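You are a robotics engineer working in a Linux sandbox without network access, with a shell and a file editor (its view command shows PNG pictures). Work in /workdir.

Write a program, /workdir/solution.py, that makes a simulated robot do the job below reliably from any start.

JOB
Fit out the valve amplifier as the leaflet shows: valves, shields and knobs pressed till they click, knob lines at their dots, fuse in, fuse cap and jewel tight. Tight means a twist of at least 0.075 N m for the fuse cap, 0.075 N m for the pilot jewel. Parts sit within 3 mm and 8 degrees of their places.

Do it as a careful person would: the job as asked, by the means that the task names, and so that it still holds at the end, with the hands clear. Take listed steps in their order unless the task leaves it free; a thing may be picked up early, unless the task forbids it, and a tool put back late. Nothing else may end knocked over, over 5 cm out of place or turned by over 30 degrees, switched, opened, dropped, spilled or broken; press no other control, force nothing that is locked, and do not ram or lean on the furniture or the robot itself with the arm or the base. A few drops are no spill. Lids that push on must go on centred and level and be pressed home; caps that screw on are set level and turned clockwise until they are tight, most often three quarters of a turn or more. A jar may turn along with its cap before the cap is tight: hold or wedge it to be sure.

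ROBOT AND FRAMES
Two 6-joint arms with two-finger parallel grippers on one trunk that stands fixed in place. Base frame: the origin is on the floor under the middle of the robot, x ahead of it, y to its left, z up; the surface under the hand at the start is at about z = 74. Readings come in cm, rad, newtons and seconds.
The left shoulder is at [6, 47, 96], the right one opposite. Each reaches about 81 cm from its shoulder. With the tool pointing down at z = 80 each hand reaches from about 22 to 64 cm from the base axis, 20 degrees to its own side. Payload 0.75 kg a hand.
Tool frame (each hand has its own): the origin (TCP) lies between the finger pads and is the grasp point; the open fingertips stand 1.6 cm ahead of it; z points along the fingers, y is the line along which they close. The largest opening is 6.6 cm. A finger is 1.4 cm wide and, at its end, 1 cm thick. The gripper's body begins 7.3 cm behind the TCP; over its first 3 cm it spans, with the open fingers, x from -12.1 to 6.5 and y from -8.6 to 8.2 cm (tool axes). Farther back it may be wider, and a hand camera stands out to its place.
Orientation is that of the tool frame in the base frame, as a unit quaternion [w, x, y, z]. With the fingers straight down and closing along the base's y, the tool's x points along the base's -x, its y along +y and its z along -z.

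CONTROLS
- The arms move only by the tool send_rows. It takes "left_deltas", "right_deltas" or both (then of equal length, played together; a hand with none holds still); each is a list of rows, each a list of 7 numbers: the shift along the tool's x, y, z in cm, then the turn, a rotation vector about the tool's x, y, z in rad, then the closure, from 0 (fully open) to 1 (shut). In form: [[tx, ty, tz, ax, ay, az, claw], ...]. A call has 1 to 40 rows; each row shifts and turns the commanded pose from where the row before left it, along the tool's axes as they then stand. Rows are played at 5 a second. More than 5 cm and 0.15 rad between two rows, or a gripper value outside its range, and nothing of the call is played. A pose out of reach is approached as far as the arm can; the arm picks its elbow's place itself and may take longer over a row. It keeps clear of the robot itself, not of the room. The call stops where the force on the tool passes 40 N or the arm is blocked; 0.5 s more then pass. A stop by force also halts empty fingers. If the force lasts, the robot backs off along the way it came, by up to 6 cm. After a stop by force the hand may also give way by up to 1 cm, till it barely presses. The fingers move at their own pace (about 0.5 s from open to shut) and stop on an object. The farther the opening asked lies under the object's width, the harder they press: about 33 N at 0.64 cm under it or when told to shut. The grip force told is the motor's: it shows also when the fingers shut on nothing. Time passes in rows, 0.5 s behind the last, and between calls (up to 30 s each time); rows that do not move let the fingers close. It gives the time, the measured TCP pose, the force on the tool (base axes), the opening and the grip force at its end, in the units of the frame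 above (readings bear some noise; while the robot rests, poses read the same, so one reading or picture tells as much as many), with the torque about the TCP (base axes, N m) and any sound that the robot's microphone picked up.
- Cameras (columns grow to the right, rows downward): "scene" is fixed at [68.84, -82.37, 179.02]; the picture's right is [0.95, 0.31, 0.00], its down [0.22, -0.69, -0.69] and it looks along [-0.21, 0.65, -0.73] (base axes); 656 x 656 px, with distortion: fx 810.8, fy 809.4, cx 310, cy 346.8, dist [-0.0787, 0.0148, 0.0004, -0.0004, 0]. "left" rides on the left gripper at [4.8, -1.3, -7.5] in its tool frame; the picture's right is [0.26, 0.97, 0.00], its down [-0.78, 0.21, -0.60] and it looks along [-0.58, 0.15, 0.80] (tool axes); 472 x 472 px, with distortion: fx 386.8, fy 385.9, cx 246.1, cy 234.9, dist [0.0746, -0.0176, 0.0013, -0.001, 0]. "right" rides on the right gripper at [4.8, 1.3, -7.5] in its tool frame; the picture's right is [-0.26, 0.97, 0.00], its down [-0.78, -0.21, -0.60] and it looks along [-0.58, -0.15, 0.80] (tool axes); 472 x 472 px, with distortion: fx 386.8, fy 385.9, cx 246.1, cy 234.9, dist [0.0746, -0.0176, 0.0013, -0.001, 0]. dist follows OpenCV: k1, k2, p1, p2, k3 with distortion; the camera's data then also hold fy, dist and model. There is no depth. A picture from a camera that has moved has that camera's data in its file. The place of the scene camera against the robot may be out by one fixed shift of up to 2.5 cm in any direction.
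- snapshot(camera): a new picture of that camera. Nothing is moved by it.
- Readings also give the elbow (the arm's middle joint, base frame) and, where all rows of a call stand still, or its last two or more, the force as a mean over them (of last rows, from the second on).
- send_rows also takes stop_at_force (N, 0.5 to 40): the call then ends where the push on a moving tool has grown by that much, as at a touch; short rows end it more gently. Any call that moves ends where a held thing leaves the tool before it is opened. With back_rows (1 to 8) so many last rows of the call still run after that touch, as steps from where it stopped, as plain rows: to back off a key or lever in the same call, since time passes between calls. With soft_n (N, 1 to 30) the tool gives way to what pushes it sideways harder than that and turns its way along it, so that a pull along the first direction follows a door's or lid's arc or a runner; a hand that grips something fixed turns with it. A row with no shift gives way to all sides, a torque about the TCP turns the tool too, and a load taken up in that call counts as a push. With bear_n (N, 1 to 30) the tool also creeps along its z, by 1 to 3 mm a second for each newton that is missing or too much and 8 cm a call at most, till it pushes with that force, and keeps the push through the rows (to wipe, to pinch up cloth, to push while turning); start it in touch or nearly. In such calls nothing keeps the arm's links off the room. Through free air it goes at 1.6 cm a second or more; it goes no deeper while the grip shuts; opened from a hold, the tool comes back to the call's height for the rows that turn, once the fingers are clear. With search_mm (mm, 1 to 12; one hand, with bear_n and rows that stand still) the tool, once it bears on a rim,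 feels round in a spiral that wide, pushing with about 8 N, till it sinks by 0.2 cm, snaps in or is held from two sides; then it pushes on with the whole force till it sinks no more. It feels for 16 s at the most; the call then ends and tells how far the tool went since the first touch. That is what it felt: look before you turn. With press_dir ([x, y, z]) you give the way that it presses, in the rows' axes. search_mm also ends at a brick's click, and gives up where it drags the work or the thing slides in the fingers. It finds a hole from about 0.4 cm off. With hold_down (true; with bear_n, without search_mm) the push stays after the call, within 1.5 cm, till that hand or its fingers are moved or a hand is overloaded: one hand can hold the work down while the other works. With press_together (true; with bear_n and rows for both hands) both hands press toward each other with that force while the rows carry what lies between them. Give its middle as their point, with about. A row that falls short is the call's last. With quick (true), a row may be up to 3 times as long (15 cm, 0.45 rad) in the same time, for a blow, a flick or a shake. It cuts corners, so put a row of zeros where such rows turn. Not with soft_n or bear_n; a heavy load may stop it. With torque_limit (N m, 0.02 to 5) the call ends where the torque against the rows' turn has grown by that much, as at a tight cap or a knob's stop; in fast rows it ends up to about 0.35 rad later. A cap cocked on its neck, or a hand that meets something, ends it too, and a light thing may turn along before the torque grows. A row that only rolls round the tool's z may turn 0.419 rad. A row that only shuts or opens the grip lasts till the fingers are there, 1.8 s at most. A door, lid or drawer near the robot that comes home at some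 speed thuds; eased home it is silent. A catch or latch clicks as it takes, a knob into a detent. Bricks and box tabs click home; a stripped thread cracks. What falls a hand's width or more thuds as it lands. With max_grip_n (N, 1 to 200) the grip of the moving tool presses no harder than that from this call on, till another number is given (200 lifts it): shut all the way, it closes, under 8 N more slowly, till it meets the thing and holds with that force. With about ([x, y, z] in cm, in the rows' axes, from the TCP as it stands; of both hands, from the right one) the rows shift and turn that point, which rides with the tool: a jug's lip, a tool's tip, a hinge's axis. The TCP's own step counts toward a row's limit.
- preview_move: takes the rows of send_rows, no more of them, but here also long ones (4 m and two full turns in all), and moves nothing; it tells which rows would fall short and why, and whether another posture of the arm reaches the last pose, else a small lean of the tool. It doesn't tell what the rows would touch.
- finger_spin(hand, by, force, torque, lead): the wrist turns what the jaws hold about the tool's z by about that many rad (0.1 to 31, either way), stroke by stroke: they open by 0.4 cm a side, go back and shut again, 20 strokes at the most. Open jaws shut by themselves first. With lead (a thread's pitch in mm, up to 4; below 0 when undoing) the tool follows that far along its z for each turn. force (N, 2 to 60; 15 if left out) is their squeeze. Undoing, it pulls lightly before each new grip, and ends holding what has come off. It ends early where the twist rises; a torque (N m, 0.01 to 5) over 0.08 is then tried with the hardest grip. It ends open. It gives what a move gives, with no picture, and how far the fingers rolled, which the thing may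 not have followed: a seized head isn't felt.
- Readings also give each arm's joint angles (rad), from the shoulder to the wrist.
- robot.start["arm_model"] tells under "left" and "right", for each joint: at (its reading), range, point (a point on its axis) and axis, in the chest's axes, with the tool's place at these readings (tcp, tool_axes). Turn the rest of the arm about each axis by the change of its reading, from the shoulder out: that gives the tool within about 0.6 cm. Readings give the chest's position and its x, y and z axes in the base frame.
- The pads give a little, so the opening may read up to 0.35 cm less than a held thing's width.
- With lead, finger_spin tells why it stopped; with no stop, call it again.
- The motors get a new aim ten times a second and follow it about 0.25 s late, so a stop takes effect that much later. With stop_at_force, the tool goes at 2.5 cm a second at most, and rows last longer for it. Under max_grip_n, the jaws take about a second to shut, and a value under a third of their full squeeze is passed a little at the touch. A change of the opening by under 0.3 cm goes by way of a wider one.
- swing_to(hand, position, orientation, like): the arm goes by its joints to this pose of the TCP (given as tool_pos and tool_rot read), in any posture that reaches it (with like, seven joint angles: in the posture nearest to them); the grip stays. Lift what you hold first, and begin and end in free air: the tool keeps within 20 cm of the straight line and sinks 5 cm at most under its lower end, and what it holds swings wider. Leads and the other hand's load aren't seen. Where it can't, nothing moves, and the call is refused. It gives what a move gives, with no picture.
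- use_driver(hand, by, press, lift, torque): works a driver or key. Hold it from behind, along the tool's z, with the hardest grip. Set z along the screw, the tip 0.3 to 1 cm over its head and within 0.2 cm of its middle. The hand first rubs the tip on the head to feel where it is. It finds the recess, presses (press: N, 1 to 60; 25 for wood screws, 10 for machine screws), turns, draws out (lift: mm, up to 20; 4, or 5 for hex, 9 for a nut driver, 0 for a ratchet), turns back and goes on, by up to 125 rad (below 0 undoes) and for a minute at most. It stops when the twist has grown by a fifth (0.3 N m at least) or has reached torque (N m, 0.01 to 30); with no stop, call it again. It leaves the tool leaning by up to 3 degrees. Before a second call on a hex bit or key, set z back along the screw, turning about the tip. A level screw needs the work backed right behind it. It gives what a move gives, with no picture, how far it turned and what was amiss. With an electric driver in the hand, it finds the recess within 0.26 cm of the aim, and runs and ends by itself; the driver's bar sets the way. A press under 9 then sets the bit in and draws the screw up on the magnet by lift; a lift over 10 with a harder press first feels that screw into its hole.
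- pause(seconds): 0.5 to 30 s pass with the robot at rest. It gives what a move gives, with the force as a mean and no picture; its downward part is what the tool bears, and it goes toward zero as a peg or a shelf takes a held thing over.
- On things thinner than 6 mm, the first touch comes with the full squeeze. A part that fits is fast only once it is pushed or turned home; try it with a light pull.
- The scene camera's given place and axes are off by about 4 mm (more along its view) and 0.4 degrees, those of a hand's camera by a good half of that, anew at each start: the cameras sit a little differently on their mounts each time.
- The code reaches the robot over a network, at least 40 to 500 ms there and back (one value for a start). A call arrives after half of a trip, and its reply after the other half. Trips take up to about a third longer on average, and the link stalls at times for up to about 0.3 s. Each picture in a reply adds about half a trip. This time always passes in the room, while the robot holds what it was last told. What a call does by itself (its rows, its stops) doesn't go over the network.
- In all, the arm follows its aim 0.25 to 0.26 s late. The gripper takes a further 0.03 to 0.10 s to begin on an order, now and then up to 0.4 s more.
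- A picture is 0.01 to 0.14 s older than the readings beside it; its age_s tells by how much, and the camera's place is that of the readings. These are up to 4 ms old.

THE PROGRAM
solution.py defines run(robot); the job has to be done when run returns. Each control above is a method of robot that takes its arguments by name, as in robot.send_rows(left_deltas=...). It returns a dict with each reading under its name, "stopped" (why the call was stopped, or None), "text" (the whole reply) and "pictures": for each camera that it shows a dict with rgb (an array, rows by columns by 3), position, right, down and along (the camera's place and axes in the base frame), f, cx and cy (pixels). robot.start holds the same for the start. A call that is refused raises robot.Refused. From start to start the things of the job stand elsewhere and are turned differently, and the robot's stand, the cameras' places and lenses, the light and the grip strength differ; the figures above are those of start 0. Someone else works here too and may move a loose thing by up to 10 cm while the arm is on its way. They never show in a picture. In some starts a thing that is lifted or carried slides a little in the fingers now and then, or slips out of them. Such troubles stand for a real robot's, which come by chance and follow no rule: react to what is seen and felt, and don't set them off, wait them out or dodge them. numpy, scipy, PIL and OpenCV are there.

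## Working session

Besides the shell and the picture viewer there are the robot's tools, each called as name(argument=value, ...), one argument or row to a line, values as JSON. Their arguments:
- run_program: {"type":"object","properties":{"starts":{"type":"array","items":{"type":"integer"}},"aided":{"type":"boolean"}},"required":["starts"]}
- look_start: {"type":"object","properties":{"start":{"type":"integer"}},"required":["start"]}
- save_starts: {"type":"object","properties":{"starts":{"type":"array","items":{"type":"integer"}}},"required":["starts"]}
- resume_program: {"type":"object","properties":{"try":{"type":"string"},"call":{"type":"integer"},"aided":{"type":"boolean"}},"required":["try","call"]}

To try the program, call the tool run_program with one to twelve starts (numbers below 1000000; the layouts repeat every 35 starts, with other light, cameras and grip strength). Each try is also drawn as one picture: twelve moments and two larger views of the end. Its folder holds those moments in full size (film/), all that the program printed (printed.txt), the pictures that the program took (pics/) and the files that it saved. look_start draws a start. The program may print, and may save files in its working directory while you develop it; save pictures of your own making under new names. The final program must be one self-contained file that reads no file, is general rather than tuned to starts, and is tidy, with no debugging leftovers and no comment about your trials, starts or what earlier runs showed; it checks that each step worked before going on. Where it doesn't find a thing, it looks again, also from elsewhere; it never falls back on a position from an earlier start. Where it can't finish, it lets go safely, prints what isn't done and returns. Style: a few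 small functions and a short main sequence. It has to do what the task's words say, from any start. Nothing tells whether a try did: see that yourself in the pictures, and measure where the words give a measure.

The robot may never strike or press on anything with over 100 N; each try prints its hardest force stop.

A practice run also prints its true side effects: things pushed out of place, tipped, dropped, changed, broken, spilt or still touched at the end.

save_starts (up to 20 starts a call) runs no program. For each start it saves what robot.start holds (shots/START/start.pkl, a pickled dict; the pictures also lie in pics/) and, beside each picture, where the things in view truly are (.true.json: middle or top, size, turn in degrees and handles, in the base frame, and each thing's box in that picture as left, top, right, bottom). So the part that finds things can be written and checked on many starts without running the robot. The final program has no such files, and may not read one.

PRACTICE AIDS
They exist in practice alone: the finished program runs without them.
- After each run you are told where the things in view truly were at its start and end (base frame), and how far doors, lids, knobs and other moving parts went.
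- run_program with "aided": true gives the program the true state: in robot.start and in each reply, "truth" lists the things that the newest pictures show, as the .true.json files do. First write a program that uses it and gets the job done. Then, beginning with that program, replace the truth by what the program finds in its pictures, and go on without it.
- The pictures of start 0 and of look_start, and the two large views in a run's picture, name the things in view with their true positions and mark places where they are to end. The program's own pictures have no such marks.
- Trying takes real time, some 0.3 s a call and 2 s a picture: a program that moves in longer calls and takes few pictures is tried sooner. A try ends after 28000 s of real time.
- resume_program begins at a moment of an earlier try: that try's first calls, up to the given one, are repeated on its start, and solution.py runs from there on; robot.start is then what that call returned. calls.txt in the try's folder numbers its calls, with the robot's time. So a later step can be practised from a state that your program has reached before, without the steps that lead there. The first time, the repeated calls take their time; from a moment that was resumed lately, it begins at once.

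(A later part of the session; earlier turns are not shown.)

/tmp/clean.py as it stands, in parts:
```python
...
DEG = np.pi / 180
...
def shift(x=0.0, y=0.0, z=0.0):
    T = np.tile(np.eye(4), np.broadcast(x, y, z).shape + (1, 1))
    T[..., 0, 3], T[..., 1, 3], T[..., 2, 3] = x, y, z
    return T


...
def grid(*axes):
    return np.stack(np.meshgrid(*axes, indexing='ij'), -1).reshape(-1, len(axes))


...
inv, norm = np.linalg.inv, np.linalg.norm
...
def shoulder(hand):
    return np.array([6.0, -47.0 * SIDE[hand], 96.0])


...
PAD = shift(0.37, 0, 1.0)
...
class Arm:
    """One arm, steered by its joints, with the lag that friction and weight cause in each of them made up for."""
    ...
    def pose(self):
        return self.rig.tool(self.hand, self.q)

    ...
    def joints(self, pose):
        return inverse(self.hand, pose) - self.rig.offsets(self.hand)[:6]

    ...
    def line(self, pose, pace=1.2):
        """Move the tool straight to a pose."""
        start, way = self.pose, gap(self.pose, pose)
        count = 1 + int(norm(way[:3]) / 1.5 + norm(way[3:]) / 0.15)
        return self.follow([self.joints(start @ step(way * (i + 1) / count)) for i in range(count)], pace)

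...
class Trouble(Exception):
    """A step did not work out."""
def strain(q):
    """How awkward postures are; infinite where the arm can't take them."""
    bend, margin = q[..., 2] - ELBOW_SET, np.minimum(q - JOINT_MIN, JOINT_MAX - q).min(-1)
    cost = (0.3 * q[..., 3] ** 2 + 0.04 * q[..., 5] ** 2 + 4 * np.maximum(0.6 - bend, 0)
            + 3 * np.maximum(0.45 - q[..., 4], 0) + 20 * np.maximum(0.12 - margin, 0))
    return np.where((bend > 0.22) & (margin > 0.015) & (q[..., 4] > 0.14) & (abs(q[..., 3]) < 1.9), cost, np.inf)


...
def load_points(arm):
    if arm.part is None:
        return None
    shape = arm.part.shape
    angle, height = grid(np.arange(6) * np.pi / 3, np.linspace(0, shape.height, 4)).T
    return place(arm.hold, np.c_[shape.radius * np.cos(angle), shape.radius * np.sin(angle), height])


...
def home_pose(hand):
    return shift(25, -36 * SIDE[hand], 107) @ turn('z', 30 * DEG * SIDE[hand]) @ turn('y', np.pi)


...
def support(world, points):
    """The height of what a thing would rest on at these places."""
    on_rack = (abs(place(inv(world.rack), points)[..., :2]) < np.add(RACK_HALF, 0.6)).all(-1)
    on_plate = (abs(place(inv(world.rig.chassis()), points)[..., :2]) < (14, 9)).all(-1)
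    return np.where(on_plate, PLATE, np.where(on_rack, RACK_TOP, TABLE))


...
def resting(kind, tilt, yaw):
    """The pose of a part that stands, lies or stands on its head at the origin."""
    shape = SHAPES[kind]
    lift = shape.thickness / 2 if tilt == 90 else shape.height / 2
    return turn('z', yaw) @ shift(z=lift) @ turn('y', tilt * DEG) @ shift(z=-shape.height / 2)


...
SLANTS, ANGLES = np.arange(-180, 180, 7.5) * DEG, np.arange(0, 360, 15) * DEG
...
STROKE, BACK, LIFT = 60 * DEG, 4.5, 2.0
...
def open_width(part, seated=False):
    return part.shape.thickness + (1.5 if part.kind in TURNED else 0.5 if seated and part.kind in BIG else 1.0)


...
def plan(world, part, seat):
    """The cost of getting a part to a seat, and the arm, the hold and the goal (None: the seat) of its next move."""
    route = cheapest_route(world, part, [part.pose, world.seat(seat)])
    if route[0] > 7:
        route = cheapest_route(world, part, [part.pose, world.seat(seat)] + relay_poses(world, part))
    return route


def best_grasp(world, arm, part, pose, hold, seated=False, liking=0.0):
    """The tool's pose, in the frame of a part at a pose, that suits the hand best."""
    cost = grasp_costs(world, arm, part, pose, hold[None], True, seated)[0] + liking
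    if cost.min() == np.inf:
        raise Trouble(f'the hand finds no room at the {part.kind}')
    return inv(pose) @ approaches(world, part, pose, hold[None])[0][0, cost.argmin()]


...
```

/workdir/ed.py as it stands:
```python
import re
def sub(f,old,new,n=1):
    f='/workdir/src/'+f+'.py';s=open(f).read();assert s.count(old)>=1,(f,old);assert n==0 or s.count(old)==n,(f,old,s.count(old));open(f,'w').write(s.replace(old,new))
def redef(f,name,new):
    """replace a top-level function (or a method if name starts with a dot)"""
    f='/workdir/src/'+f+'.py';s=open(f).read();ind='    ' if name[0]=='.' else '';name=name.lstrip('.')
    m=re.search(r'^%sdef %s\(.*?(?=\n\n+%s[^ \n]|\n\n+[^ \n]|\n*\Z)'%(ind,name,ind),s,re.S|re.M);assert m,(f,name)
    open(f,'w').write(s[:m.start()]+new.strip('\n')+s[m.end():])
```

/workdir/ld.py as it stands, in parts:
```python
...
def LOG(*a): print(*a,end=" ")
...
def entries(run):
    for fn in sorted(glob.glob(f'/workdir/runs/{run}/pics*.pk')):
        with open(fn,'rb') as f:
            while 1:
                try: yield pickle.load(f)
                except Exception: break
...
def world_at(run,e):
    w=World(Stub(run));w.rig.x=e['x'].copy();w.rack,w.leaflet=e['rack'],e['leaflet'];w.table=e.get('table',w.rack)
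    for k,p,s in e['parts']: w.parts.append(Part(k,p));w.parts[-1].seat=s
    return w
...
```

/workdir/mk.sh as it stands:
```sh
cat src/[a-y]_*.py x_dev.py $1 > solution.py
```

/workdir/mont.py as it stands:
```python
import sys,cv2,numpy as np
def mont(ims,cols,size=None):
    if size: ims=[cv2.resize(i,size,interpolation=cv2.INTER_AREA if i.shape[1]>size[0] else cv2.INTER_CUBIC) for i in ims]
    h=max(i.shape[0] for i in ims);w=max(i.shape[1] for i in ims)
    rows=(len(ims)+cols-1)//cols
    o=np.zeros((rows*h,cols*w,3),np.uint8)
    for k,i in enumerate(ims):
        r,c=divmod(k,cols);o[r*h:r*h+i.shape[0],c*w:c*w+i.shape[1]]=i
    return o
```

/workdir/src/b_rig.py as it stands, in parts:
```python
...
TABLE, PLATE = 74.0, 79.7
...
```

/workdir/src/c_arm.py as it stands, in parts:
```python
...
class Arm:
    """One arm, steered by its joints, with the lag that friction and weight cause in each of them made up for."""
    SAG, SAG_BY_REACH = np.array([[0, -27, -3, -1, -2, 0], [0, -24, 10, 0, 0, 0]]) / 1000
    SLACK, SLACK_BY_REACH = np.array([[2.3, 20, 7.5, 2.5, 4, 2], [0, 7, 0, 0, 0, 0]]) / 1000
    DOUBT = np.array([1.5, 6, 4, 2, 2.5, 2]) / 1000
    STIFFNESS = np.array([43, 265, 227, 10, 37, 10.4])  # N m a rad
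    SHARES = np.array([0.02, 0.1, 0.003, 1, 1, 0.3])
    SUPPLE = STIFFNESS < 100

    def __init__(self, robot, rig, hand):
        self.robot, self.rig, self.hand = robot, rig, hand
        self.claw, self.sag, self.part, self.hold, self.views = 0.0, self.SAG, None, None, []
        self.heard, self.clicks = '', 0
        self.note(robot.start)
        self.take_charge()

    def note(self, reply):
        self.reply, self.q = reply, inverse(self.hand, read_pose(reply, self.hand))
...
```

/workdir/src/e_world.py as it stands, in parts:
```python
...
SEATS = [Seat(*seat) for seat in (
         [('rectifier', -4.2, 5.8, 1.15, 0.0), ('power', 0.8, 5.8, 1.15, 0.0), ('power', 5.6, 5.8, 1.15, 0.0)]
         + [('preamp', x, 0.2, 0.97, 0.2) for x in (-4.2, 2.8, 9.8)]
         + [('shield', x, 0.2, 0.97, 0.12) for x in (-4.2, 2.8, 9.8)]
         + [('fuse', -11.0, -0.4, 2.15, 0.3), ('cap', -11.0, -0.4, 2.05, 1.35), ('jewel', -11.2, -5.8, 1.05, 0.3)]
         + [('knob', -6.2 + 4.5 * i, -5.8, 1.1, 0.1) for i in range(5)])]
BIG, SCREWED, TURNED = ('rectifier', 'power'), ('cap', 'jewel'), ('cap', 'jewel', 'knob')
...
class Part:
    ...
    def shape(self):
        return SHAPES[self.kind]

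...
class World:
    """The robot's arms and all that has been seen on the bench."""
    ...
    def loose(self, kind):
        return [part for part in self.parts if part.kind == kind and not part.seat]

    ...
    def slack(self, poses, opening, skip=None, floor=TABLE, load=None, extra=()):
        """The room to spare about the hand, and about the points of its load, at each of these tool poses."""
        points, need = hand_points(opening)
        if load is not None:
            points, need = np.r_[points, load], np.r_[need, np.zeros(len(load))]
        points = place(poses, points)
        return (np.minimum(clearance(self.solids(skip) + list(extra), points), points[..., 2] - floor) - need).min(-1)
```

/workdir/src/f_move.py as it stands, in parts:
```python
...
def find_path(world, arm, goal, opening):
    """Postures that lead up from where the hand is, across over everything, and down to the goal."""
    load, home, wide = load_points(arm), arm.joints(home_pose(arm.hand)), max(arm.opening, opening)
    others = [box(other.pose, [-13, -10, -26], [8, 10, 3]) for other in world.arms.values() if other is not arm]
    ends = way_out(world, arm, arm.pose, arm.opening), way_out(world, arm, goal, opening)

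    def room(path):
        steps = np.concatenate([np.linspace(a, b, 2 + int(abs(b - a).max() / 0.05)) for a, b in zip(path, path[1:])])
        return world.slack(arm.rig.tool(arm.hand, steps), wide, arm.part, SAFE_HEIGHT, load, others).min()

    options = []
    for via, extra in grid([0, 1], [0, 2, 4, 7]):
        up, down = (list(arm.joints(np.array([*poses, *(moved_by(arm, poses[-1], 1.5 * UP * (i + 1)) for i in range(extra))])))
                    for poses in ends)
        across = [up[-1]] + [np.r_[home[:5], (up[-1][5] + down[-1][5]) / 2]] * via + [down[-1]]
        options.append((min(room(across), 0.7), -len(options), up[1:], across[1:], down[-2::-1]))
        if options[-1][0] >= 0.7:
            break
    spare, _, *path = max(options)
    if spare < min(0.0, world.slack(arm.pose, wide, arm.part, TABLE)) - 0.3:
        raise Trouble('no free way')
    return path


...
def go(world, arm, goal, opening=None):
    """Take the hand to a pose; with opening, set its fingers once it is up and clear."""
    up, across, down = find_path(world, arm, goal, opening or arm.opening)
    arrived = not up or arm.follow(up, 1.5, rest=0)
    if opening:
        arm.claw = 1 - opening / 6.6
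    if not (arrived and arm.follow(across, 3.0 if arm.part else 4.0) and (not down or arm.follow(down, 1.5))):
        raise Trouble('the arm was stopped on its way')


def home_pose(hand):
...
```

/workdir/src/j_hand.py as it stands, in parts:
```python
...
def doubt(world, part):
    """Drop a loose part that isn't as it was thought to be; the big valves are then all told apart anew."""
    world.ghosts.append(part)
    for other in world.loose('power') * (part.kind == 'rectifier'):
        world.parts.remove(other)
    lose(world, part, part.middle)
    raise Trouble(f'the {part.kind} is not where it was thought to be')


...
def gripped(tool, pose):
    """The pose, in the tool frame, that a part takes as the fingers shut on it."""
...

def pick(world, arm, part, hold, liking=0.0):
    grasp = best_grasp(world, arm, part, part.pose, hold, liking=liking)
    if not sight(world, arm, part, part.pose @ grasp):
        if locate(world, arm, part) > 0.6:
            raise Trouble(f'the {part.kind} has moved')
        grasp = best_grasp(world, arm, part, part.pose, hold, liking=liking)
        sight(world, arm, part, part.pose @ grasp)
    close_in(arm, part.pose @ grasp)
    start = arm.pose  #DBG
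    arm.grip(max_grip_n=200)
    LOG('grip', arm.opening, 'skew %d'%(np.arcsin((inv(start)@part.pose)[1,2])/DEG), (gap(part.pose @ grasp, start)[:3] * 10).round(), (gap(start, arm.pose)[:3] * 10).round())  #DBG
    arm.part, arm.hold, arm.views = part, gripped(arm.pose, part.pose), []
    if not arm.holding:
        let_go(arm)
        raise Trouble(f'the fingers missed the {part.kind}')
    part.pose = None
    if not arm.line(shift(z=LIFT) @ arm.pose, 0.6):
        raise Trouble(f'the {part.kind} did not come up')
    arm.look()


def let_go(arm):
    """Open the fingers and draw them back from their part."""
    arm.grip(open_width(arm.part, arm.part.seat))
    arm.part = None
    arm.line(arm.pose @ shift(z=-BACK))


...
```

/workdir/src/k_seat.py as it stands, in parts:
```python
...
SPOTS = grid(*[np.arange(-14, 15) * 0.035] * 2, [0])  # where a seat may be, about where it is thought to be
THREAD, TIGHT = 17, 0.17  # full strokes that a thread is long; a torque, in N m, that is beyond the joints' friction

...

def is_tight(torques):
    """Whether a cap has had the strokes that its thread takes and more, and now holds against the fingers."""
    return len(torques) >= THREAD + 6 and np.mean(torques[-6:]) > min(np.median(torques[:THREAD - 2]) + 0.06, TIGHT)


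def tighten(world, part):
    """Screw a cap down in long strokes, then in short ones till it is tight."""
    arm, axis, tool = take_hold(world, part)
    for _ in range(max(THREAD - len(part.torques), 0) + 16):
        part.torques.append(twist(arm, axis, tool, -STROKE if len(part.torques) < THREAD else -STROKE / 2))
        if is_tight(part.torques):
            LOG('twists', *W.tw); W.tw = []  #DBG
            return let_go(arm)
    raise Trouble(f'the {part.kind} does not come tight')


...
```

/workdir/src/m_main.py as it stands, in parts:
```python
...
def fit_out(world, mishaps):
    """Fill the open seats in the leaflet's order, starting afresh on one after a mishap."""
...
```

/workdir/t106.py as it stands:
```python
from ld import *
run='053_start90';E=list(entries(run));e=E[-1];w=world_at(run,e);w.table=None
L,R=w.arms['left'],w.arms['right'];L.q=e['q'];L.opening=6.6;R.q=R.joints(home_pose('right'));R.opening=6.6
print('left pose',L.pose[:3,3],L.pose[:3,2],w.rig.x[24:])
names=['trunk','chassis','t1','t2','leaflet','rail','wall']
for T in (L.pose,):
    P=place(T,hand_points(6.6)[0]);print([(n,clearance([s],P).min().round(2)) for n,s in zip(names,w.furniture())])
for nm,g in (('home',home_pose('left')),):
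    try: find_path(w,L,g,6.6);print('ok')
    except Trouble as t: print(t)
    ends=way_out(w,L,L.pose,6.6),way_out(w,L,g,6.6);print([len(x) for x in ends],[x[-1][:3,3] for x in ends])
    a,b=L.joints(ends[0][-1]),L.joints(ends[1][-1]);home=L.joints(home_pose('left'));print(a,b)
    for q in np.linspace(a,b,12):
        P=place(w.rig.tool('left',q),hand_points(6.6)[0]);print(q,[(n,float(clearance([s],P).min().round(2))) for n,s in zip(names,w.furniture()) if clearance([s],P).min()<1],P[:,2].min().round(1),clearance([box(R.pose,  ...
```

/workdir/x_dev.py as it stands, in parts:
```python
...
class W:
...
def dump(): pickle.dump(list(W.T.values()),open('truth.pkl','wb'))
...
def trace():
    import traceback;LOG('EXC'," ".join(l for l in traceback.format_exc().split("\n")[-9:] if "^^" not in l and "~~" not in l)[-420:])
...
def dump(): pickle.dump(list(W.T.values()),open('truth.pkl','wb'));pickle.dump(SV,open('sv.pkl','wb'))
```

```bash
cd /workdir && export OMP_NUM_THREADS=1 && python - <<'E'
import glob,re
for f in sorted(glob.glob('runs/05[013]_*/log.txt')):
    L=[l.split('] ',1)[1].strip() for l in open(f) if '] ' in l]
    kind=None;route=None
    for i,l in enumerate(L):
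        if l.startswith('====='): kind=l.split()[2]
        if l.startswith('route'): route=l
        if l.startswith('grip') and kind in('rectifier','power') and route and (abs(int(l.split()[3]))>8 or '/2.2' in route.split('>')[0] or float(route.split()[1])>13):
            nx=[x[:48] for x in L[i+1:i+12] if x.startswith(('hold','TROUBLE','STOP'))][:2]
            print(f[5:16],kind[:4],route[6:],'|',l[:18],'|',' ; '.join(nx))
E
grep -v '  f \| pic ' runs/053_start71/log.txt | grep -A22 '===== 11' | cut -c1-900;  grep -v '  f ' runs/053_start103/log.txt | grep -B7 TROUBLE | cut -c1-170; grep -v '  f ' runs/053_start98/log.txt | grep -B7 TROUBLE | cut -c1-170
```

```text
050_start47 rect 13.1 l-90/4.2L>r-52/5.2 | grip 3.02 skew 17  | hold 0.14/0.14 [ 1. -0.  0.] e-1,1,-3 t90/84 L0 ; hold 0.17/0.17 [1. 0. 3.] e-2,1,-2 t87/83 L0
051_start66 rect 14.3 l-105/2.2L>r-52/7.6 | grip 3.12 skew 0 [ | STOP stopped in row 13 (left hand): the held thi ; TROUBLE the arm was stopped on its way
053_start75 rect 14.4 l-98/4.2L>l-60/7.6 | grip 3.03 skew 0 [ | hold 0.28/0.28 [ 0. -2.  3.] None L0 ; hold 0.28/0.28 [ 0. -0. -0.] None L0
053_start77 rect 19.9 l128/2.2L>r-52/7.6 | grip 3.55 skew 38  | TROUBLE the fingers missed the rectifier
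053_start77 rect 24.4 l135/2.2L>r-52/7.6 | grip 3.08 skew 38  | STOP stopped in row 17 (left hand): the held thi ; TROUBLE the arm was stopped on its way
053_start81 powe 13.1 l60/6.2L>r68/6.2 | grip 2.83 skew 0 [ | hold 0.36/0.36 [ 1. -1. -1.] None L0 ; hold 0.34/0.34 [ 0.  0. -1.] None L0
053_start84 rect 13.7 l-90/4.2L>r-52/5.2 | grip 3.01 skew 16  | hold 0.23/0.15 [-2.  4.  5.] None L0 ; hold 0.22/0.22 [-1.  1. -0.] None L0
053_start86 rect 15.7 l128/4.2L>l52/4.2>r30/6.3 | grip 2.81 skew 20  | hold 0.37/0.37 [-2.  1.  1.] None L0 ; hold 0.31/0.31 [0. 0. 0.] None L0
053_start86 rect 9.4 l-68/7.6 | grip 2.85 skew -19 | hold 0.20/0.20 [-2.  1.  1.] None L5 ; hold 0.28/0.28 [-2.  1.  1.] None L5
053_start94 powe 19.2 l45/4.2L>r68/6.2 | grip 2.79 skew 0 [ | hold 0.29/0.29 [-1. -0. -0.] None L0 ; hold 0.30/0.30 [-0.  0. -0.] None L0
053_start94 powe 14.7 r68/6.2 | grip 2.78 skew 0 [ | hold 0.43/0.43 [-1.  0.  0.] None L0 ; hold 0.48/0.48 [ 0. -0.  0.] None L0
053_start98 rect 13.6 l60/7.6>r38/7.6 | grip 2.81 skew 0 [ | hold 0.44/0.44 [-2.  1.  0.] None L0 ; hold 0.46/0.46 [ 0. -0. -0.] None L0
[760 105s] ===== 11 jewel
[760 107s] route 3.8 r0/0.9
[764 107s] rack 4 0.93 0.76 0.15 0.15 0.0
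[764 108s] locate 0.33 0.2 None
[767 108s] sight 0.19 lead 0.00 [0. 0. 0.] None
[772 108s] grip 2.02 skew 0 [-0. -0.  0.] [-1.  0.  0.]
[777 109s] hold 0.28/0.28 [-1.  1.  0.] None L3
[780 110s] hold 0.29/0.29 [-0.  1. -0.] None L2
[789 110s] peck 0 -0,-0,5 
[791 110s] pull 0.06
[798 110s] take right 0 y90 4 [ 1. -0.  0.]
[979 112s] twists 59:4/1/0 59:7/1/1 59:13/1/0 59:8/1/1 59:9/1/0 59:-1/1/1 60:6/1/0 59:9/1/0 59:0/1/1 59:9/2/1 59:8/0/-0 59:9/1/0 59:5/1/0 60:5/0/-1 59:5/1/0 59:9/1/-1 60:6/1/-0 28:17/1/1 29:9/1/-0 29:4/1/-1 29:7/1/-2 29:0/0/-1 29:11/1/-2 29:14/1/-2 29:-2/1/-0 29:13/1/-2 29:17/1/-1 29:7/1/-1 29:5/1/-2 29:9/1/-1 29:10/1/-2 29:16/1/-3 29:4/0/-3
[979 112s] TROUBLE the jewel does not come tight
[986 113s] chassis [-0.2  0.2 -0. ]
[990 113s] seen 0.45 [5, 3]
[993 114s] take right 0 y165 2 [2. 0. 0.]
[1075 114s] twists 29:15/1/0 29:15/1/0 29:10/1/0 29:10/1/-0 29:12/1/-0 28:13/1/0 29:12/0/-0 29:3/2/0 29:10/1/0 29:23/1/-1 28:10/1/-0 28:8/1/-0 29:5/1/-1 28:14/1/-0 29:11/0/-0 29:13/1/0
[1075 114s] TROUBLE the jewel does not come tight
[1082 115s] chassis [-0.3  0.   0.1]
[1086 115s] seen 0.41 [6, 16]
[1089 116s] take right 15 y30 9 [-0. -0.  0.]
[1149 116s] twists 29:2/1/-1 29:11/0/-0 29:7/1/-0 28:9/0/-1 29:10/0/-1 29:8/1/-0 29:15/1/-1 29:16/0/-0 29:9/0/-1 29:14/1/-1 29:11/0/-0 29:16/0/-1
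[1154 117s] chassis [ 0.1 -0.2  0.1]
[142 46s] hold 0.41/0.41 [ 0.  0. -0.] None L0
[151 47s] route 3.8 r30/4.2
[155 47s] pic 40 right [32. 12. 97.] [1.  0.9 0.8 0.5 1.1 1.9] 0 []
[159 47s] pic 41 right [20. 13. 97.] [ 1.3  0.8  1.  -0.1  1.   1.9] 0 []
[159 47s] locate 0.39 0.1 None
[163 47s] pic 42 right [27.  4. 87.] [ 1.2  0.8  1.2  0.1  0.6 -0.2] 0 []
[163 47s] sight 0.39 lead 0.00 [ 1.  1. -2.] None
[170 47s] TROUBLE the hand did not get to its place
--
[804 122s] route 3.6 r0/0.9
[806 122s] pic 120 right [31. -9. 96.] [0.9 0.5 1.4 0.  1.1 0.3] 0 []
[808 122s] pic 121 right [50. -9. 96.] [ 0.8  0.8  0.9  0.1  1.4 -2.3] 0 []
[808 123s] locate 0.38 0.1 None
[811 123s] pic 122 right [36. -5. 90.] [ 0.9  0.9  1.  -0.   1.3  0.1] 0 []
[811 123s] sight 0.25 lead 0.00 [ 1.  1. -1.] None
[815 123s] grip 0.0 skew 0 [ 1. -0. -0.] [-2.  0.  0.]
[817 123s] TROUBLE the fingers missed the jewel
--
[822 125s] route 4.4 r0/0.9
[824 125s] pic 124 right [29. -3. 95.] [ 1.   0.7  1.1 -0.1  1.3  0.6] 0 []
[827 125s] pic 125 right [ 46. -13.  96.] [ 0.8  0.8  0.9  0.1  1.5 -1.4] 0 []
[827 126s] locate -0.14 0.1 None
[829 126s] pic 126 right [44.  3. 98.] [ 1.   0.9  0.8 -0.2  1.4 -2.9] 0 []
[831 126s] pic 127 right [ 35. -13.  96.] [ 0.9  0.5  1.4 -0.1  1.1 -0.5] 0 []
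[831 127s] locate -0.08 2.9 None
[831 127s] TROUBLE the jewel is not where it was thought to be
--
[1183 159s] ===== 16 knob
[1183 166s] route 12.1 r-112/1.1L>r-45/1.1
[1185 166s] pic 169 right [27. -4. 96.] [ 1.2  0.6  1.3 -0.2  1.3 -1.2] 0 []
[1189 166s] pic 170 right [27.  8. 96.] [1.2 0.7 1.2 0.1 1.1 2.8] 0 []
[1189 167s] locate 0.38 0.2 None
[1193 167s] pic 171 right [24.  3. 89.] [1.1 1.1 0.7 0.3 1.6 0.7] 0 []
[1193 167s] sight 0.49 lead 0.00 [ 0.  0. -1.] None
[1200 167s] TROUBLE the hand did not get to its place
[1310 167s] sight 0.02 lead 0.05 [ 2. -1.  1.] None
[1313 167s] pic 177 right [ 33. -12.  96.] [ 0.9  0.6  1.3  0.   1.4 -0. ] 0 []
[1317 167s] pic 178 right [42. -2. 96.] [0.8 0.6 1.2 0.2 1.2 2.5] 0 []
[1317 168s] locate 0.12 1.9 None
[1319 168s] pic 179 right [ 50. -14.  96.] [0.5 0.5 1.5 0.6 1.  2.5] 0 []
[1321 168s] pic 180 right [28. -2. 96.] [ 1.   0.4  1.5 -0.1  1.   1.8] 10 [-0.6 -0.3 -0.1 -1.1 -0.4 -0.4]
[1321 169s] locate 0.13 1.8 None
[1321 169s] TROUBLE the knob is not where it was thought to be
--
[1377 177s] ===== 16 knob
[1377 178s] route 5.9 r22/1.1
[1379 178s] pic 193 right [31.  2. 96.] [1.  0.7 1.1 0.2 1.3 1.6] 0 []
[1381 178s] pic 194 right [ 34. -11.  96.] [ 1.   0.6  1.3 -0.1  1.3 -0.9] 0 []
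[1381 179s] locate 0.40 0.2 None
[1385 179s] pic 195 right [27. -8. 86.] [ 1.   0.5  1.8 -0.2  0.5  0.6] 0 []
[1385 179s] sight 0.38 lead 0.00 [-1.  0.  1.] None
[1392 179s] TROUBLE the hand did not get to its place
```

```bash
cd /workdir && export OMP_NUM_THREADS=1 && cp -r src src_bak6 && cat > p4.py <<'E'
from ed import sub,redef
sub('f_move',"""    for via, extra in grid([0, 1], [0, 2, 4, 7]):
""","""    for via, extra in grid(range(4), [0, 2, 4, 7]):
""")
sub('f_move',"""        across = [up[-1]] + [np.r_[home[:5], (up[-1][5] + down[-1][5]) / 2]] * via + [down[-1]]
""","""        a, b = up[-1], down[-1]
        folded = [(home[0], (a[5] + b[5]) / 2), (a[0], b[5]), (b[0], a[5])][via - 1:via]
        across = [a, *(np.r_[waist, home[1:5], roll] for waist, roll in folded), b]
""")
sub('f_move',"""    if spare < min(0.0, world.slack(arm.pose, wide, arm.part, TABLE)) - 0.3:
        raise Trouble('no free way')
""","""    if spare < min(0.0, world.slack(arm.pose, wide, arm.part, TABLE)) - arm.leeway:
        arm.leeway += 0.4
        raise Trouble('no free way')
""")
sub('f_move',"""        raise Trouble('the arm was stopped on its way')
""","""        raise Trouble('the arm was stopped on its way')
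    arm.leeway = Arm.LEEWAY
""")
sub('c_arm',"""    SUPPLE = STIFFNESS < 100
""","""    SUPPLE = STIFFNESS < 100
    LEEWAY = 0.3  # how much of the margin about things a way may use up; more is allowed to an arm that finds no way
""")
sub('c_arm',"self.heard, self.clicks = '', 0","self.heard, self.clicks, self.leeway = '', 0, self.LEEWAY")
sub('j_hand',"""    world.ghosts.append(part)
""","""    world.ghosts = world.ghosts[-3:] + [part]
""")
sub('j_hand',"""    arm.part, arm.hold, arm.views = part, gripped(arm.pose, part.pose), []
    if not arm.holding:
""","""    arm.part, arm.hold, arm.views = part, gripped(arm.pose, part.pose), []
    if part.kind in BIG and part.lying and arm.opening > 2.5 and ((inv(hold) @ PAD)[2, 3] < 3 or not arm.holding):
        draw_nearer(world, arm)
        raise Trouble(f'the {part.kind} gave no firm hold where it lay')
    if not arm.holding:
""")
sub('j_hand',"""def pick(world, arm, part, hold, liking=0.0):
""","""def draw_nearer(world, arm):
    \"\"\"Drag a lying valve that would drop out of the fingers toward the shoulder, as far as there is room, and leave it.\"\"\"
    part, start, (far, bearing) = arm.part, arm.pose, np.meshgrid(np.arange(8.0), ANGLES)
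    tools = shift(far * np.cos(bearing), far * np.sin(bearing), 0.1) @ start
    room = world.slack(tools, open_width(part), part, TABLE - 1, load_points(arm))
    free = np.minimum.accumulate((room >= min(0.4, room[0, 0] - 0.1)) & (strain(arm.joints(tools)) < np.inf) | (far == 0), 1)
    away = norm(tools[..., :3, 3] - shoulder(arm.hand), axis=-1) - np.minimum(room, 1.5)
    arm.line(tools[free][away[free].argmin()], 0.6)
    middle, axis = (arm.pose @ arm.hold @ shift(z=part.shape.height / 2))[:3, 3], (start @ arm.hold)[:3, 2]
    LOG('drag', (arm.pose - start)[:3, 3].round(1), arm.opening)  #DBG
    part.pose = shift(*middle[:2], support(world, middle)) @ resting(part.kind, 90, np.arctan2(axis[1], axis[0]))
    part.tries = 0
    let_go(arm)


def pick(world, arm, part, hold, liking=0.0):
""")
redef('k_seat','is_tight','''
def is_tight(torques):
    """Whether a cap has had the strokes that its thread takes and more, and now holds against the fingers."""
    return len(torques) >= THREAD + 4 and np.mean(torques[-4:]) > min(np.median(torques[:THREAD - 2]) + 0.06, TIGHT)
''')
sub('k_seat',"""    \"\"\"Screw a cap down in long strokes, then in short ones till it is tight.\"\"\"""","""    \"\"\"Screw a cap down, stroke by stroke, till it is tight.\"\"\"""")
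sub('k_seat',"max(THREAD - len(part.torques), 0) + 16","max(THREAD - len(part.torques), 0) + 10")
sub('k_seat',"-STROKE if len(part.torques) < THREAD else -STROKE / 2","-STROKE")
sub('k_seat',"# full strokes that","# strokes that")
E
python p4.py && python t106.py | head -4 && cat > t108.py <<'E'
from ld import *
run='053_start77';E=list(entries(run))
for i in (32,38):
    e=E[i];w=world_at(run,e);w.failures=[]
    L=w.arms['left'];part=w.loose('rectifier')[0];R=w.arms['right'];R.q=R.joints(home_pose('right'))
    for it in range(3):
        t=time.time();cost,arm,hold,stop=plan(w,part,SEATS[0]);print(i,part.middle,round(np.arctan2(part.pose[1,2],part.pose[0,2])/DEG),'%.1fs'%(time.time()-t))
        if (inv(hold)@PAD)[2,3]>3: 
            g=best_grasp(w,arm,part,part.pose,hold);print('skew',np.arcsin(inv(g)[1,2])/DEG);break
        tool=part.pose@best_grasp(w,arm,part,part.pose,hold);arm.q=arm.joints(tool);arm.part,arm.hold=part,gripped(tool,part.pose);arm.opening=3.2
        print('tool z',tool[:3,2],'swung axis',(tool@arm.hold)[:3,2])
        arm.line=lambda p,*a: setattr(arm,'q',arm.joints(p));arm.grip=lambda *a:0
        draw_nearer(w,arm);print()
E
python t108.py
```

```text
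left pose [42.17 -2.01 93.93] [ 0.49 -0.22 -0.85] [ 59.96 -25.9   -0.77]
[('trunk', np.float32(3.0)), ('chassis', np.float32(3.0)), ('t1', np.float32(3.0)), ('t2', np.float32(3.0)), ('leaflet', np.float32(3.0)), ('rail', np.float32(3.0)), ('wall', np.float32(3.0))]
ok
[1, 1] [array([42.17, -2.01, 93.93]), array([ 25.,  36., 107.])]
route 20.6 l128/2.2L>r-52/7.6 32 [70.31 14.25 75.37] 38 1.8s
tool z [ 0.6  -0.23 -0.77] swung axis [0.98 0.06 0.19]
drag [-4.9  4.9  0.1] 3.2 
Traceback (most recent call last):
  File "/workdir/t108.py", line 7, in <module>
    t=time.time();cost,arm,hold,stop=plan(w,part,SEATS[0]);print(i,part.middle,round(np.arctan2(part.pose[1,2],part.pose[0,2])/DEG),'%.1fs'%(time.time()-t))
                                     ~~~~^^^^^^^^^^^^^^^^^
  File "/workdir/src/i_plan.py", line 128, in plan
    route = cheapest_route(world, part, [part.pose, world.seat(seat)])
  File "/workdir/src/i_plan.py", line 104, in cheapest_route
    takes = np.array([[grasp_costs(world, arm, part, pose, holds, False, i == 1).min(-1) for arm in arms]
                       ~~~~~~~~~~~^^^^^^^^^^^^^^^^^^^^^^^^^^^^^^^^^^^^^^^^^^^^^^
  File "/workdir/src/i_plan.py", line 48, in grasp_costs
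    (tools, cost), opening = approaches(world, part, pose, holds), open_width(part, seated)
                             ~~~~~~~~~~^^^^^^^^^^^^^^^^^^^^^^^^^^
  File "/workdir/src/i_plan.py", line 29, in approaches
    if pose[2, 2] > 0.5:
       ~~~~^^^^^^
IndexError: index 2 is out of bounds for axis 0 with size 1
```

```bash
cd /workdir && export OMP_NUM_THREADS=1 && python - <<'E'
from ed import sub
sub('j_hand',"shift(*middle[:2], support(world, middle)) @","shift(*middle[:2], *support(world, middle)) @")
E
python t108.py; cat e23.py | head -30
```

```text
route 20.6 l128/2.2L>r-52/7.6 32 [70.31 14.25 75.37] 38 1.9s
tool z [ 0.6  -0.23 -0.77] swung axis [0.98 0.06 0.19]
drag [-4.9  4.9  0.1] 3.2 
route 10.2 l128/5.2L>r-52/6.3 32 [65.82 17.8  75.48] 4 1.9s
skew 3.0960429681001286e-16
route 22.9 l135/2.2L>r-52/7.6 38 [71.79 13.94 75.39] 26 1.4s
tool z [ 0.64 -0.35 -0.68] swung axis [ 0.97 -0.14  0.19]
drag [-3.5  2.   0.1] 3.2 
route 13.2 l128/4.2L>r-52/6.3 38 [68.49 14.48 75.48] -8 2.0s
skew 1.8416470086678044e-15


def run(robot):
    world=resumed(robot,'051_start54','s16x')
    try:
      for kind in ('cap','jewel'):
        part=[p for p in world.parts if p.kind==kind][0]
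        arm,axis,tool=take_hold(world,part)
        def yaw():
            r=arm.robot.snapshot(camera=arm.hand);t=[t for t in r.get('truth',[]) if NAME[kind] in t['name']]
            return (t[0]['yaw'],t[0]['centre'][2]) if t else len(r.get('truth',[]))
        def tw(angle,squeeze=200,limit=None,force=3.0,pace=1.5):
            arm.refresh()
            now = inv(axis) @ arm.pose @ inv(tool) @ axis
            stroke(arm, axis, tool, np.arctan2(now[1, 0], now[0, 0]), -angle / 2)
            arm.settle(axis @ turn('z', -angle / 2) @ inv(axis) @ tool)
            if squeeze: seize(arm, squeeze)
            g=arm.reply[arm.hand+'_grip_force'];before=arm.pose;snd=arm.send
            if limit: arm.send=lambda aims,rest=1,**o: snd(aims,rest,**(dict(torque_limit=limit) if len(aims) else {}))
            ok=stroke(arm, axis, tool, -angle / 2, angle / 2, force)
            if limit: del arm.send
            T=arm.reply[arm.hand + '_wrist_torque'][2];went=norm(gap(before,arm.pose)[3:])/DEG;lag=(arm.aim-arm.q)*1000
            arm.grip(open_width(arm.part))
            LOG(kind,'a%d sq%s lim%s F%s'%(angle/DEG,squeeze,limit,force),'grip',g,'ok',ok,'went %.0f'%went,'T %.2f/%.2f'%(T,arm.reply[arm.hand + '_wrist_torque'][2]),'lag',lag[3:].round(),yaw(),arm.heard)
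        LOG(kind,yaw())
        for i in range(3): tw(-STROKE/2)
        for i in range(2): tw(-STROKE)
        for lim in (0.08,0.15,0.25,0.4): tw(-STROKE,200,lim);tw(-STROKE,0,lim,1e-6)
        for i in range(2): tw(STROKE)
        for lim in (0.08,): tw(-STROKE/2,200,lim)
```

```bash
cd /workdir && export OMP_NUM_THREADS=1 && cat > e24.py <<'E'
_run=run
def run(robot):
    robot=W(robot);W.world=world=World(robot);m=Counter();all_=list(SEATS)
    G=globals();ow=G['work_on']
    def wo(world,seat):
        if all_.index(seat)>0: raise KeyError('enough')
        ow(world,seat)
    G['work_on']=wo
    try: fit_out(world,m)
    except Exception: trace()
    finally: dump()
E
sh mk.sh e24.py; grep -c . runs/053_start99/log.txt; grep '=====' runs/053_start99/log.txt | tr '\n' ' '; echo; for r in runs/053_*; do if grep -q 'peck 1[0-9]' $r/log.txt; then echo $r; grep -v '  f ' $r/log.txt | grep -B24 -A10 'peck 12' | cut -c1-140; fi; done
```

```text
793
[53 42s] ===== 0 rectifier [122 52s] ===== 1 power [191 68s] ===== 2 power [497 88s] ===== 3 preamp [565 100s] ===== 4 preamp [638 111s] ===== 5 preamp [706 120s] ===== 6 shield [792 133s] ===== 7 shield [864 146s] ===== 8 shield [977 158s] ===== 9 fuse [1040 163s] ===== 10 cap [1249 174s] ===== 11 jewel [1439 180s] ===== 12 knob [1552 187s] ===== 13 knob [1624 197s] ===== 14 knob [1663 203s] ===== 15 knob [1707 207s] ===== 16 knob [1753 211s] ===== 12 knob [1777 211s] ===== 13 knob [1779 212s] ===== 14 knob [1781 212s] ===== 15 knob [1783 212s] ===== 16 knob 
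runs/053_start99
[223 77s] route 6.1 r52/6.2
[227 78s] pic 53 right [32. -1. 96.] [ 1.   0.9  0.8  0.1  1.4 -0.1] 0 []
[229 78s] pic 54 right [32. 12. 98.] [1.1 0.8 0.8 0.  1.1 2.2] 4 [-0.3 -0.7  0.5  1.  -0.4  0.1]
[229 79s] locate 0.47 0.1 None
[232 80s] pic 55 right [39.  1. 90.] [0.8 0.7 1.5 0.9 0.6 1.8] 0 []
[232 80s] sight 0.38 lead 0.00 [-2. -1.  2.] None
[237 80s] grip 2.82 skew 1 [ 0.  0. -0.] [-0. -0.  0.]
[239 80s] pic 56 right [39.  4. 89.] [0.9 0.8 1.4 0.8 0.6 1.9] 0 []
[243 80s] pic 57 right [ 62. -18.  95.] [ 0.4  0.9  0.8  0.6  0.6 -0.7] 0 []
[243 81s] hold 0.31/0.31 [-1.  0.  4.] None L0
[246 81s] pic 58 right [ 62. -19.  90.] [ 0.4  0.9  1.   0.9  0.4 -1. ] 0 []
[246 82s] hold 0.32/0.32 [-0.  0.  1.] None L0
[260 82s] peck 0 -0,0,11 
[272 82s] peck 1 -1,-2,11 
[284 83s] peck 2 2,0,12 
[298 83s] peck 3 0,0,11 
[312 83s] peck 4 -1,0,11 
[325 83s] peck 5 1,2,12 
[337 83s] peck 6 2,-3,12 
[349 83s] peck 7 -4,-1,11 
[360 83s] peck 8 -2,2,11 
[372 83s] peck 9 3,3,12 
[385 83s] peck 10 -0,-2,11 
[396 83s] peck 11 3,-1,12 
[408 83s] peck 12 -1,2,11 
[420 84s] peck 13 -2,-3,11 
[434 84s] peck 14 3,4,12 
[448 84s] peck 15 2,4,12 
[460 84s] peck 16 0,2,12 
[473 84s] peck 17 -1,-3,11 
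[477 84s] pic 59 right [ 63. -20.  94.] [ 0.3  1.   0.7  0.9  0.8 -1.1] 0 []
[477 85s] hold 0.39/0.30 [-0. -0. -8.] None L0
[479 85s] pic 60 right [ 62. -18.  95.] [ 0.4  0.9  0.7  0.5  0.7 -0.6] 0 []
[479 86s] hold 0.37/0.37 [ 0.  1. -0.] None L0
[482 86s] pic 61 right [ 62. -18.  91.] [ 0.4  1.   0.8  0.5  0.6 -0.7] 0 []
```

run_program(
  starts=[77,90,66],
  aided=true,
)

```text
start 77: the program ran to its end; ended at 405 s after 181 calls; force stops 0; side effects: none; picture: runs/054_start77/film.png
truly, at the start (base frame, cm): amplifier chassis middle [58.9, -20.7, 79.7], turned -44.0 degrees; glass fuse middle [46.7, 4.0, 76.0], turned -45.0 degrees; rectifier valve middle [70.1, 14.3, 75.5], turned 119.0 degrees; power valve middle [48.4, 25.3, 77.9], turned 79.0 degrees; power valve middle [56.9, 14.1, 78.4], turned -45.0 degrees; preamp valve middle [40.0, 20.4, 76.7], turned 155.0 degrees; valve shield middle [49.5, 14.7, 78.7], turned -45.0 degrees; preamp valve middle [50.1, 7.4, 77.6], turned -45.0 degrees; valve shield middle [53.5, 10.7, 78.7], turned -45.0 degrees; preamp valve middle [54.0, 3.4, 77.6], turned -45.0 degrees; valve shield middle [57.4, 6.8, 78.7], turned -45.0 degrees; pointer knob middle [32.7, 6.7, 74.8], turned -84.0 degrees; pointer knob middle [34.4, -3.8, 74.8], turned 28.0 degrees; pointer knob middle [37.2, -7.6, 74.8], turned 148.0 degrees; pointer knob middle [34.7, 13.8, 74.8], turned 39.0 degrees; pointer knob middle [43.3, 0.6, 76.4], turned -45.0 degrees
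truly, at the end (base frame, cm): amplifier chassis middle [58.9, -20.7, 79.7], turned -44.0 degrees; glass fuse middle [46.7, 4.0, 76.0], turned -45.0 degrees; rectifier valve middle [59.9, -13.6, 84.4], turned -99.0 degrees; power valve middle [48.4, 25.3, 77.9], turned 79.0 degrees; power valve middle [40.5, 14.7, 77.9], turned -105.0 degrees; preamp valve middle [40.0, 20.4, 76.7], turned 155.0 degrees; valve shield middle [49.5, 14.7, 78.7], turned -45.0 degrees; preamp valve middle [50.1, 7.4, 77.6], turned -45.0 degrees; valve shield middle [53.5, 10.7, 78.7], turned -45.0 degrees; preamp valve middle [54.0, 3.4, 77.6], turned -45.0 degrees; valve shield middle [57.4, 6.8, 78.7], turned -45.0 degrees; pointer knob middle [32.7, 6.7, 74.8], turned -84.0 degrees; pointer knob middle [34.4, -3.8, 74.8], turned 28.0 degrees; pointer knob middle [37.2, -7.6, 74.8], turned 148.0 degrees; pointer knob middle [34.7, 13.8, 74.8], turned 39.0 degrees; pointer knob middle [43.3, 0.6, 76.4], turned -45.0 degrees
the rectifier gave no firm hold where it lay; trying again

start 90: the program ran to its end; ended at 272 s after 103 calls; force stops 0; side effects: none; picture: runs/054_start90/film.png
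truly, at the start (base frame, cm): amplifier chassis middle [59.7, -26.3, 79.7], turned -45.0 degrees; glass fuse middle [46.7, -3.1, 76.0], turned -45.0 degrees; rectifier valve middle [64.6, -2.7, 78.6], turned -125.0 degrees; power valve middle [58.4, 18.5, 75.6], turned 120.0 degrees; power valve middle [64.7, 12.5, 75.6], turned -50.0 degrees; preamp valve middle [46.1, 4.2, 77.6], turned -45.0 degrees; valve shield middle [49.5, 7.6, 78.7], turned -45.0 degrees; preamp valve middle [50.1, 0.3, 77.6], turned -45.0 degrees; valve shield middle [53.5, 3.7, 78.7], turned -45.0 degrees; preamp valve middle [54.0, -3.7, 77.6], turned -45.0 degrees; valve shield middle [57.4, -0.3, 78.7], turned -45.0 degrees; pointer knob middle [34.2, -6.5, 76.4], turned 56.0 degrees; pointer knob middle [34.5, -14.3, 74.8], turned 36.0 degrees; pointer knob middle [38.1, -18.4, 74.8], turned -3.0 degrees; pointer knob middle [33.4, 3.4, 74.8], turned -168.0 degrees; pointer knob middle [43.3, -6.5, 76.4], turned -45.0 degrees
truly, at the end (base frame, cm): amplifier chassis middle [59.7, -26.3, 79.7], turned -45.0 degrees; glass fuse middle [46.7, -3.1, 76.0], turned -45.0 degrees; rectifier valve middle [60.7, -19.2, 84.4], turned -62.0 degrees; power valve middle [58.4, 18.5, 75.6], turned 120.0 degrees; power valve middle [64.7, 12.5, 75.6], turned -50.0 degrees; preamp valve middle [46.1, 4.2, 77.6], turned -45.0 degrees; valve shield middle [49.5, 7.6, 78.7], turned -45.0 degrees; preamp valve middle [50.1, 0.3, 77.6], turned -45.0 degrees; valve shield middle [53.5, 3.7, 78.7], turned -45.0 degrees; preamp valve middle [54.0, -3.7, 77.6], turned -45.0 degrees; valve shield middle [57.4, -0.3, 78.7], turned -45.0 degrees; pointer knob middle [34.5, -14.3, 74.8], turned 36.0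 degrees; pointer knob middle [38.1, -18.4, 74.8], turned -3.0 degrees; pointer knob middle [33.4, 3.4, 74.8], turned -168.0 degrees; pointer knob middle [43.3, -6.5, 76.4], turned -45.0 degrees; fuse cap middle [38.3, 7.0, 75.1], turned 158.0 degrees

start 66: the program ran to its end; ended at 459 s after 176 calls; force stops 0; side effects: none; picture: runs/054_start66/film.png
truly, at the start (base frame, cm): amplifier chassis middle [63.8, -10.8, 79.7], turned -44.0 degrees; glass fuse middle [43.1, 7.5, 76.0], turned -45.0 degrees; rectifier valve middle [66.9, 19.1, 75.6], turned 113.0 degrees; power valve middle [50.5, 27.0, 77.9], turned -178.0 degrees; power valve middle [59.3, 24.5, 75.6], turned 131.0 degrees; preamp valve middle [36.7, 19.9, 76.7], turned 128.0 degrees; valve shield middle [42.1, 24.8, 77.1], turned -120.0 degrees; preamp valve middle [46.5, 10.9, 77.6], turned -45.0 degrees; valve shield middle [49.9, 14.3, 78.7], turned -45.0 degrees; preamp valve middle [50.5, 6.9, 77.6], turned -45.0 degrees; valve shield middle [53.9, 10.3, 78.7], turned -45.0 degrees; pointer knob middle [27.9, 1.8, 74.8], turned 132.0 degrees; pointer knob middle [30.8, -3.0, 74.8], turned -98.0 degrees; pointer knob middle [37.9, -7.8, 74.8], turned -141.0 degrees; pointer knob middle [35.8, 8.1, 76.4], turned -45.0 degrees; pointer knob middle [39.7, 4.1, 76.4], turned -45.0 degrees
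truly, at the end (base frame, cm): amplifier chassis middle [63.8, -10.8, 79.7], turned -44.0 degrees; glass fuse middle [43.1, 7.5, 76.0], turned -45.0 degrees; rectifier valve middle [64.8, -3.6, 84.5], turned 118.0 degrees; power valve middle [50.5, 27.0, 77.9], turned -178.0 degrees; power valve middle [59.3, 24.5, 75.6], turned 131.0 degrees; preamp valve middle [36.7, 19.9, 76.7], turned 128.0 degrees; valve shield middle [42.1, 24.8, 77.1], turned -120.0 degrees; preamp valve middle [46.5, 10.9, 77.6], turned -45.0 degrees; valve shield middle [49.9, 14.3, 78.7], turned -45.0 degrees; preamp valve middle [50.5, 6.9, 77.6], turned -45.0 degrees; valve shield middle [53.9, 10.3, 78.7], turned -45.0 degrees; pointer knob middle [27.9, 1.8, 74.8], turned 132.0 degrees; pointer knob middle [30.8, -3.0, 74.8], turned -98.0 degrees; pointer knob middle [37.9, -7.8, 74.8], turned -141.0 degrees; pointer knob middle [35.8, 8.1, 76.4], turned -45.0 degrees; pointer knob middle [39.7, 4.1, 76.4], turned -45.0 degrees
the rectifier gave no firm hold where it lay; trying again
the arm was stopped on its way; trying again
```

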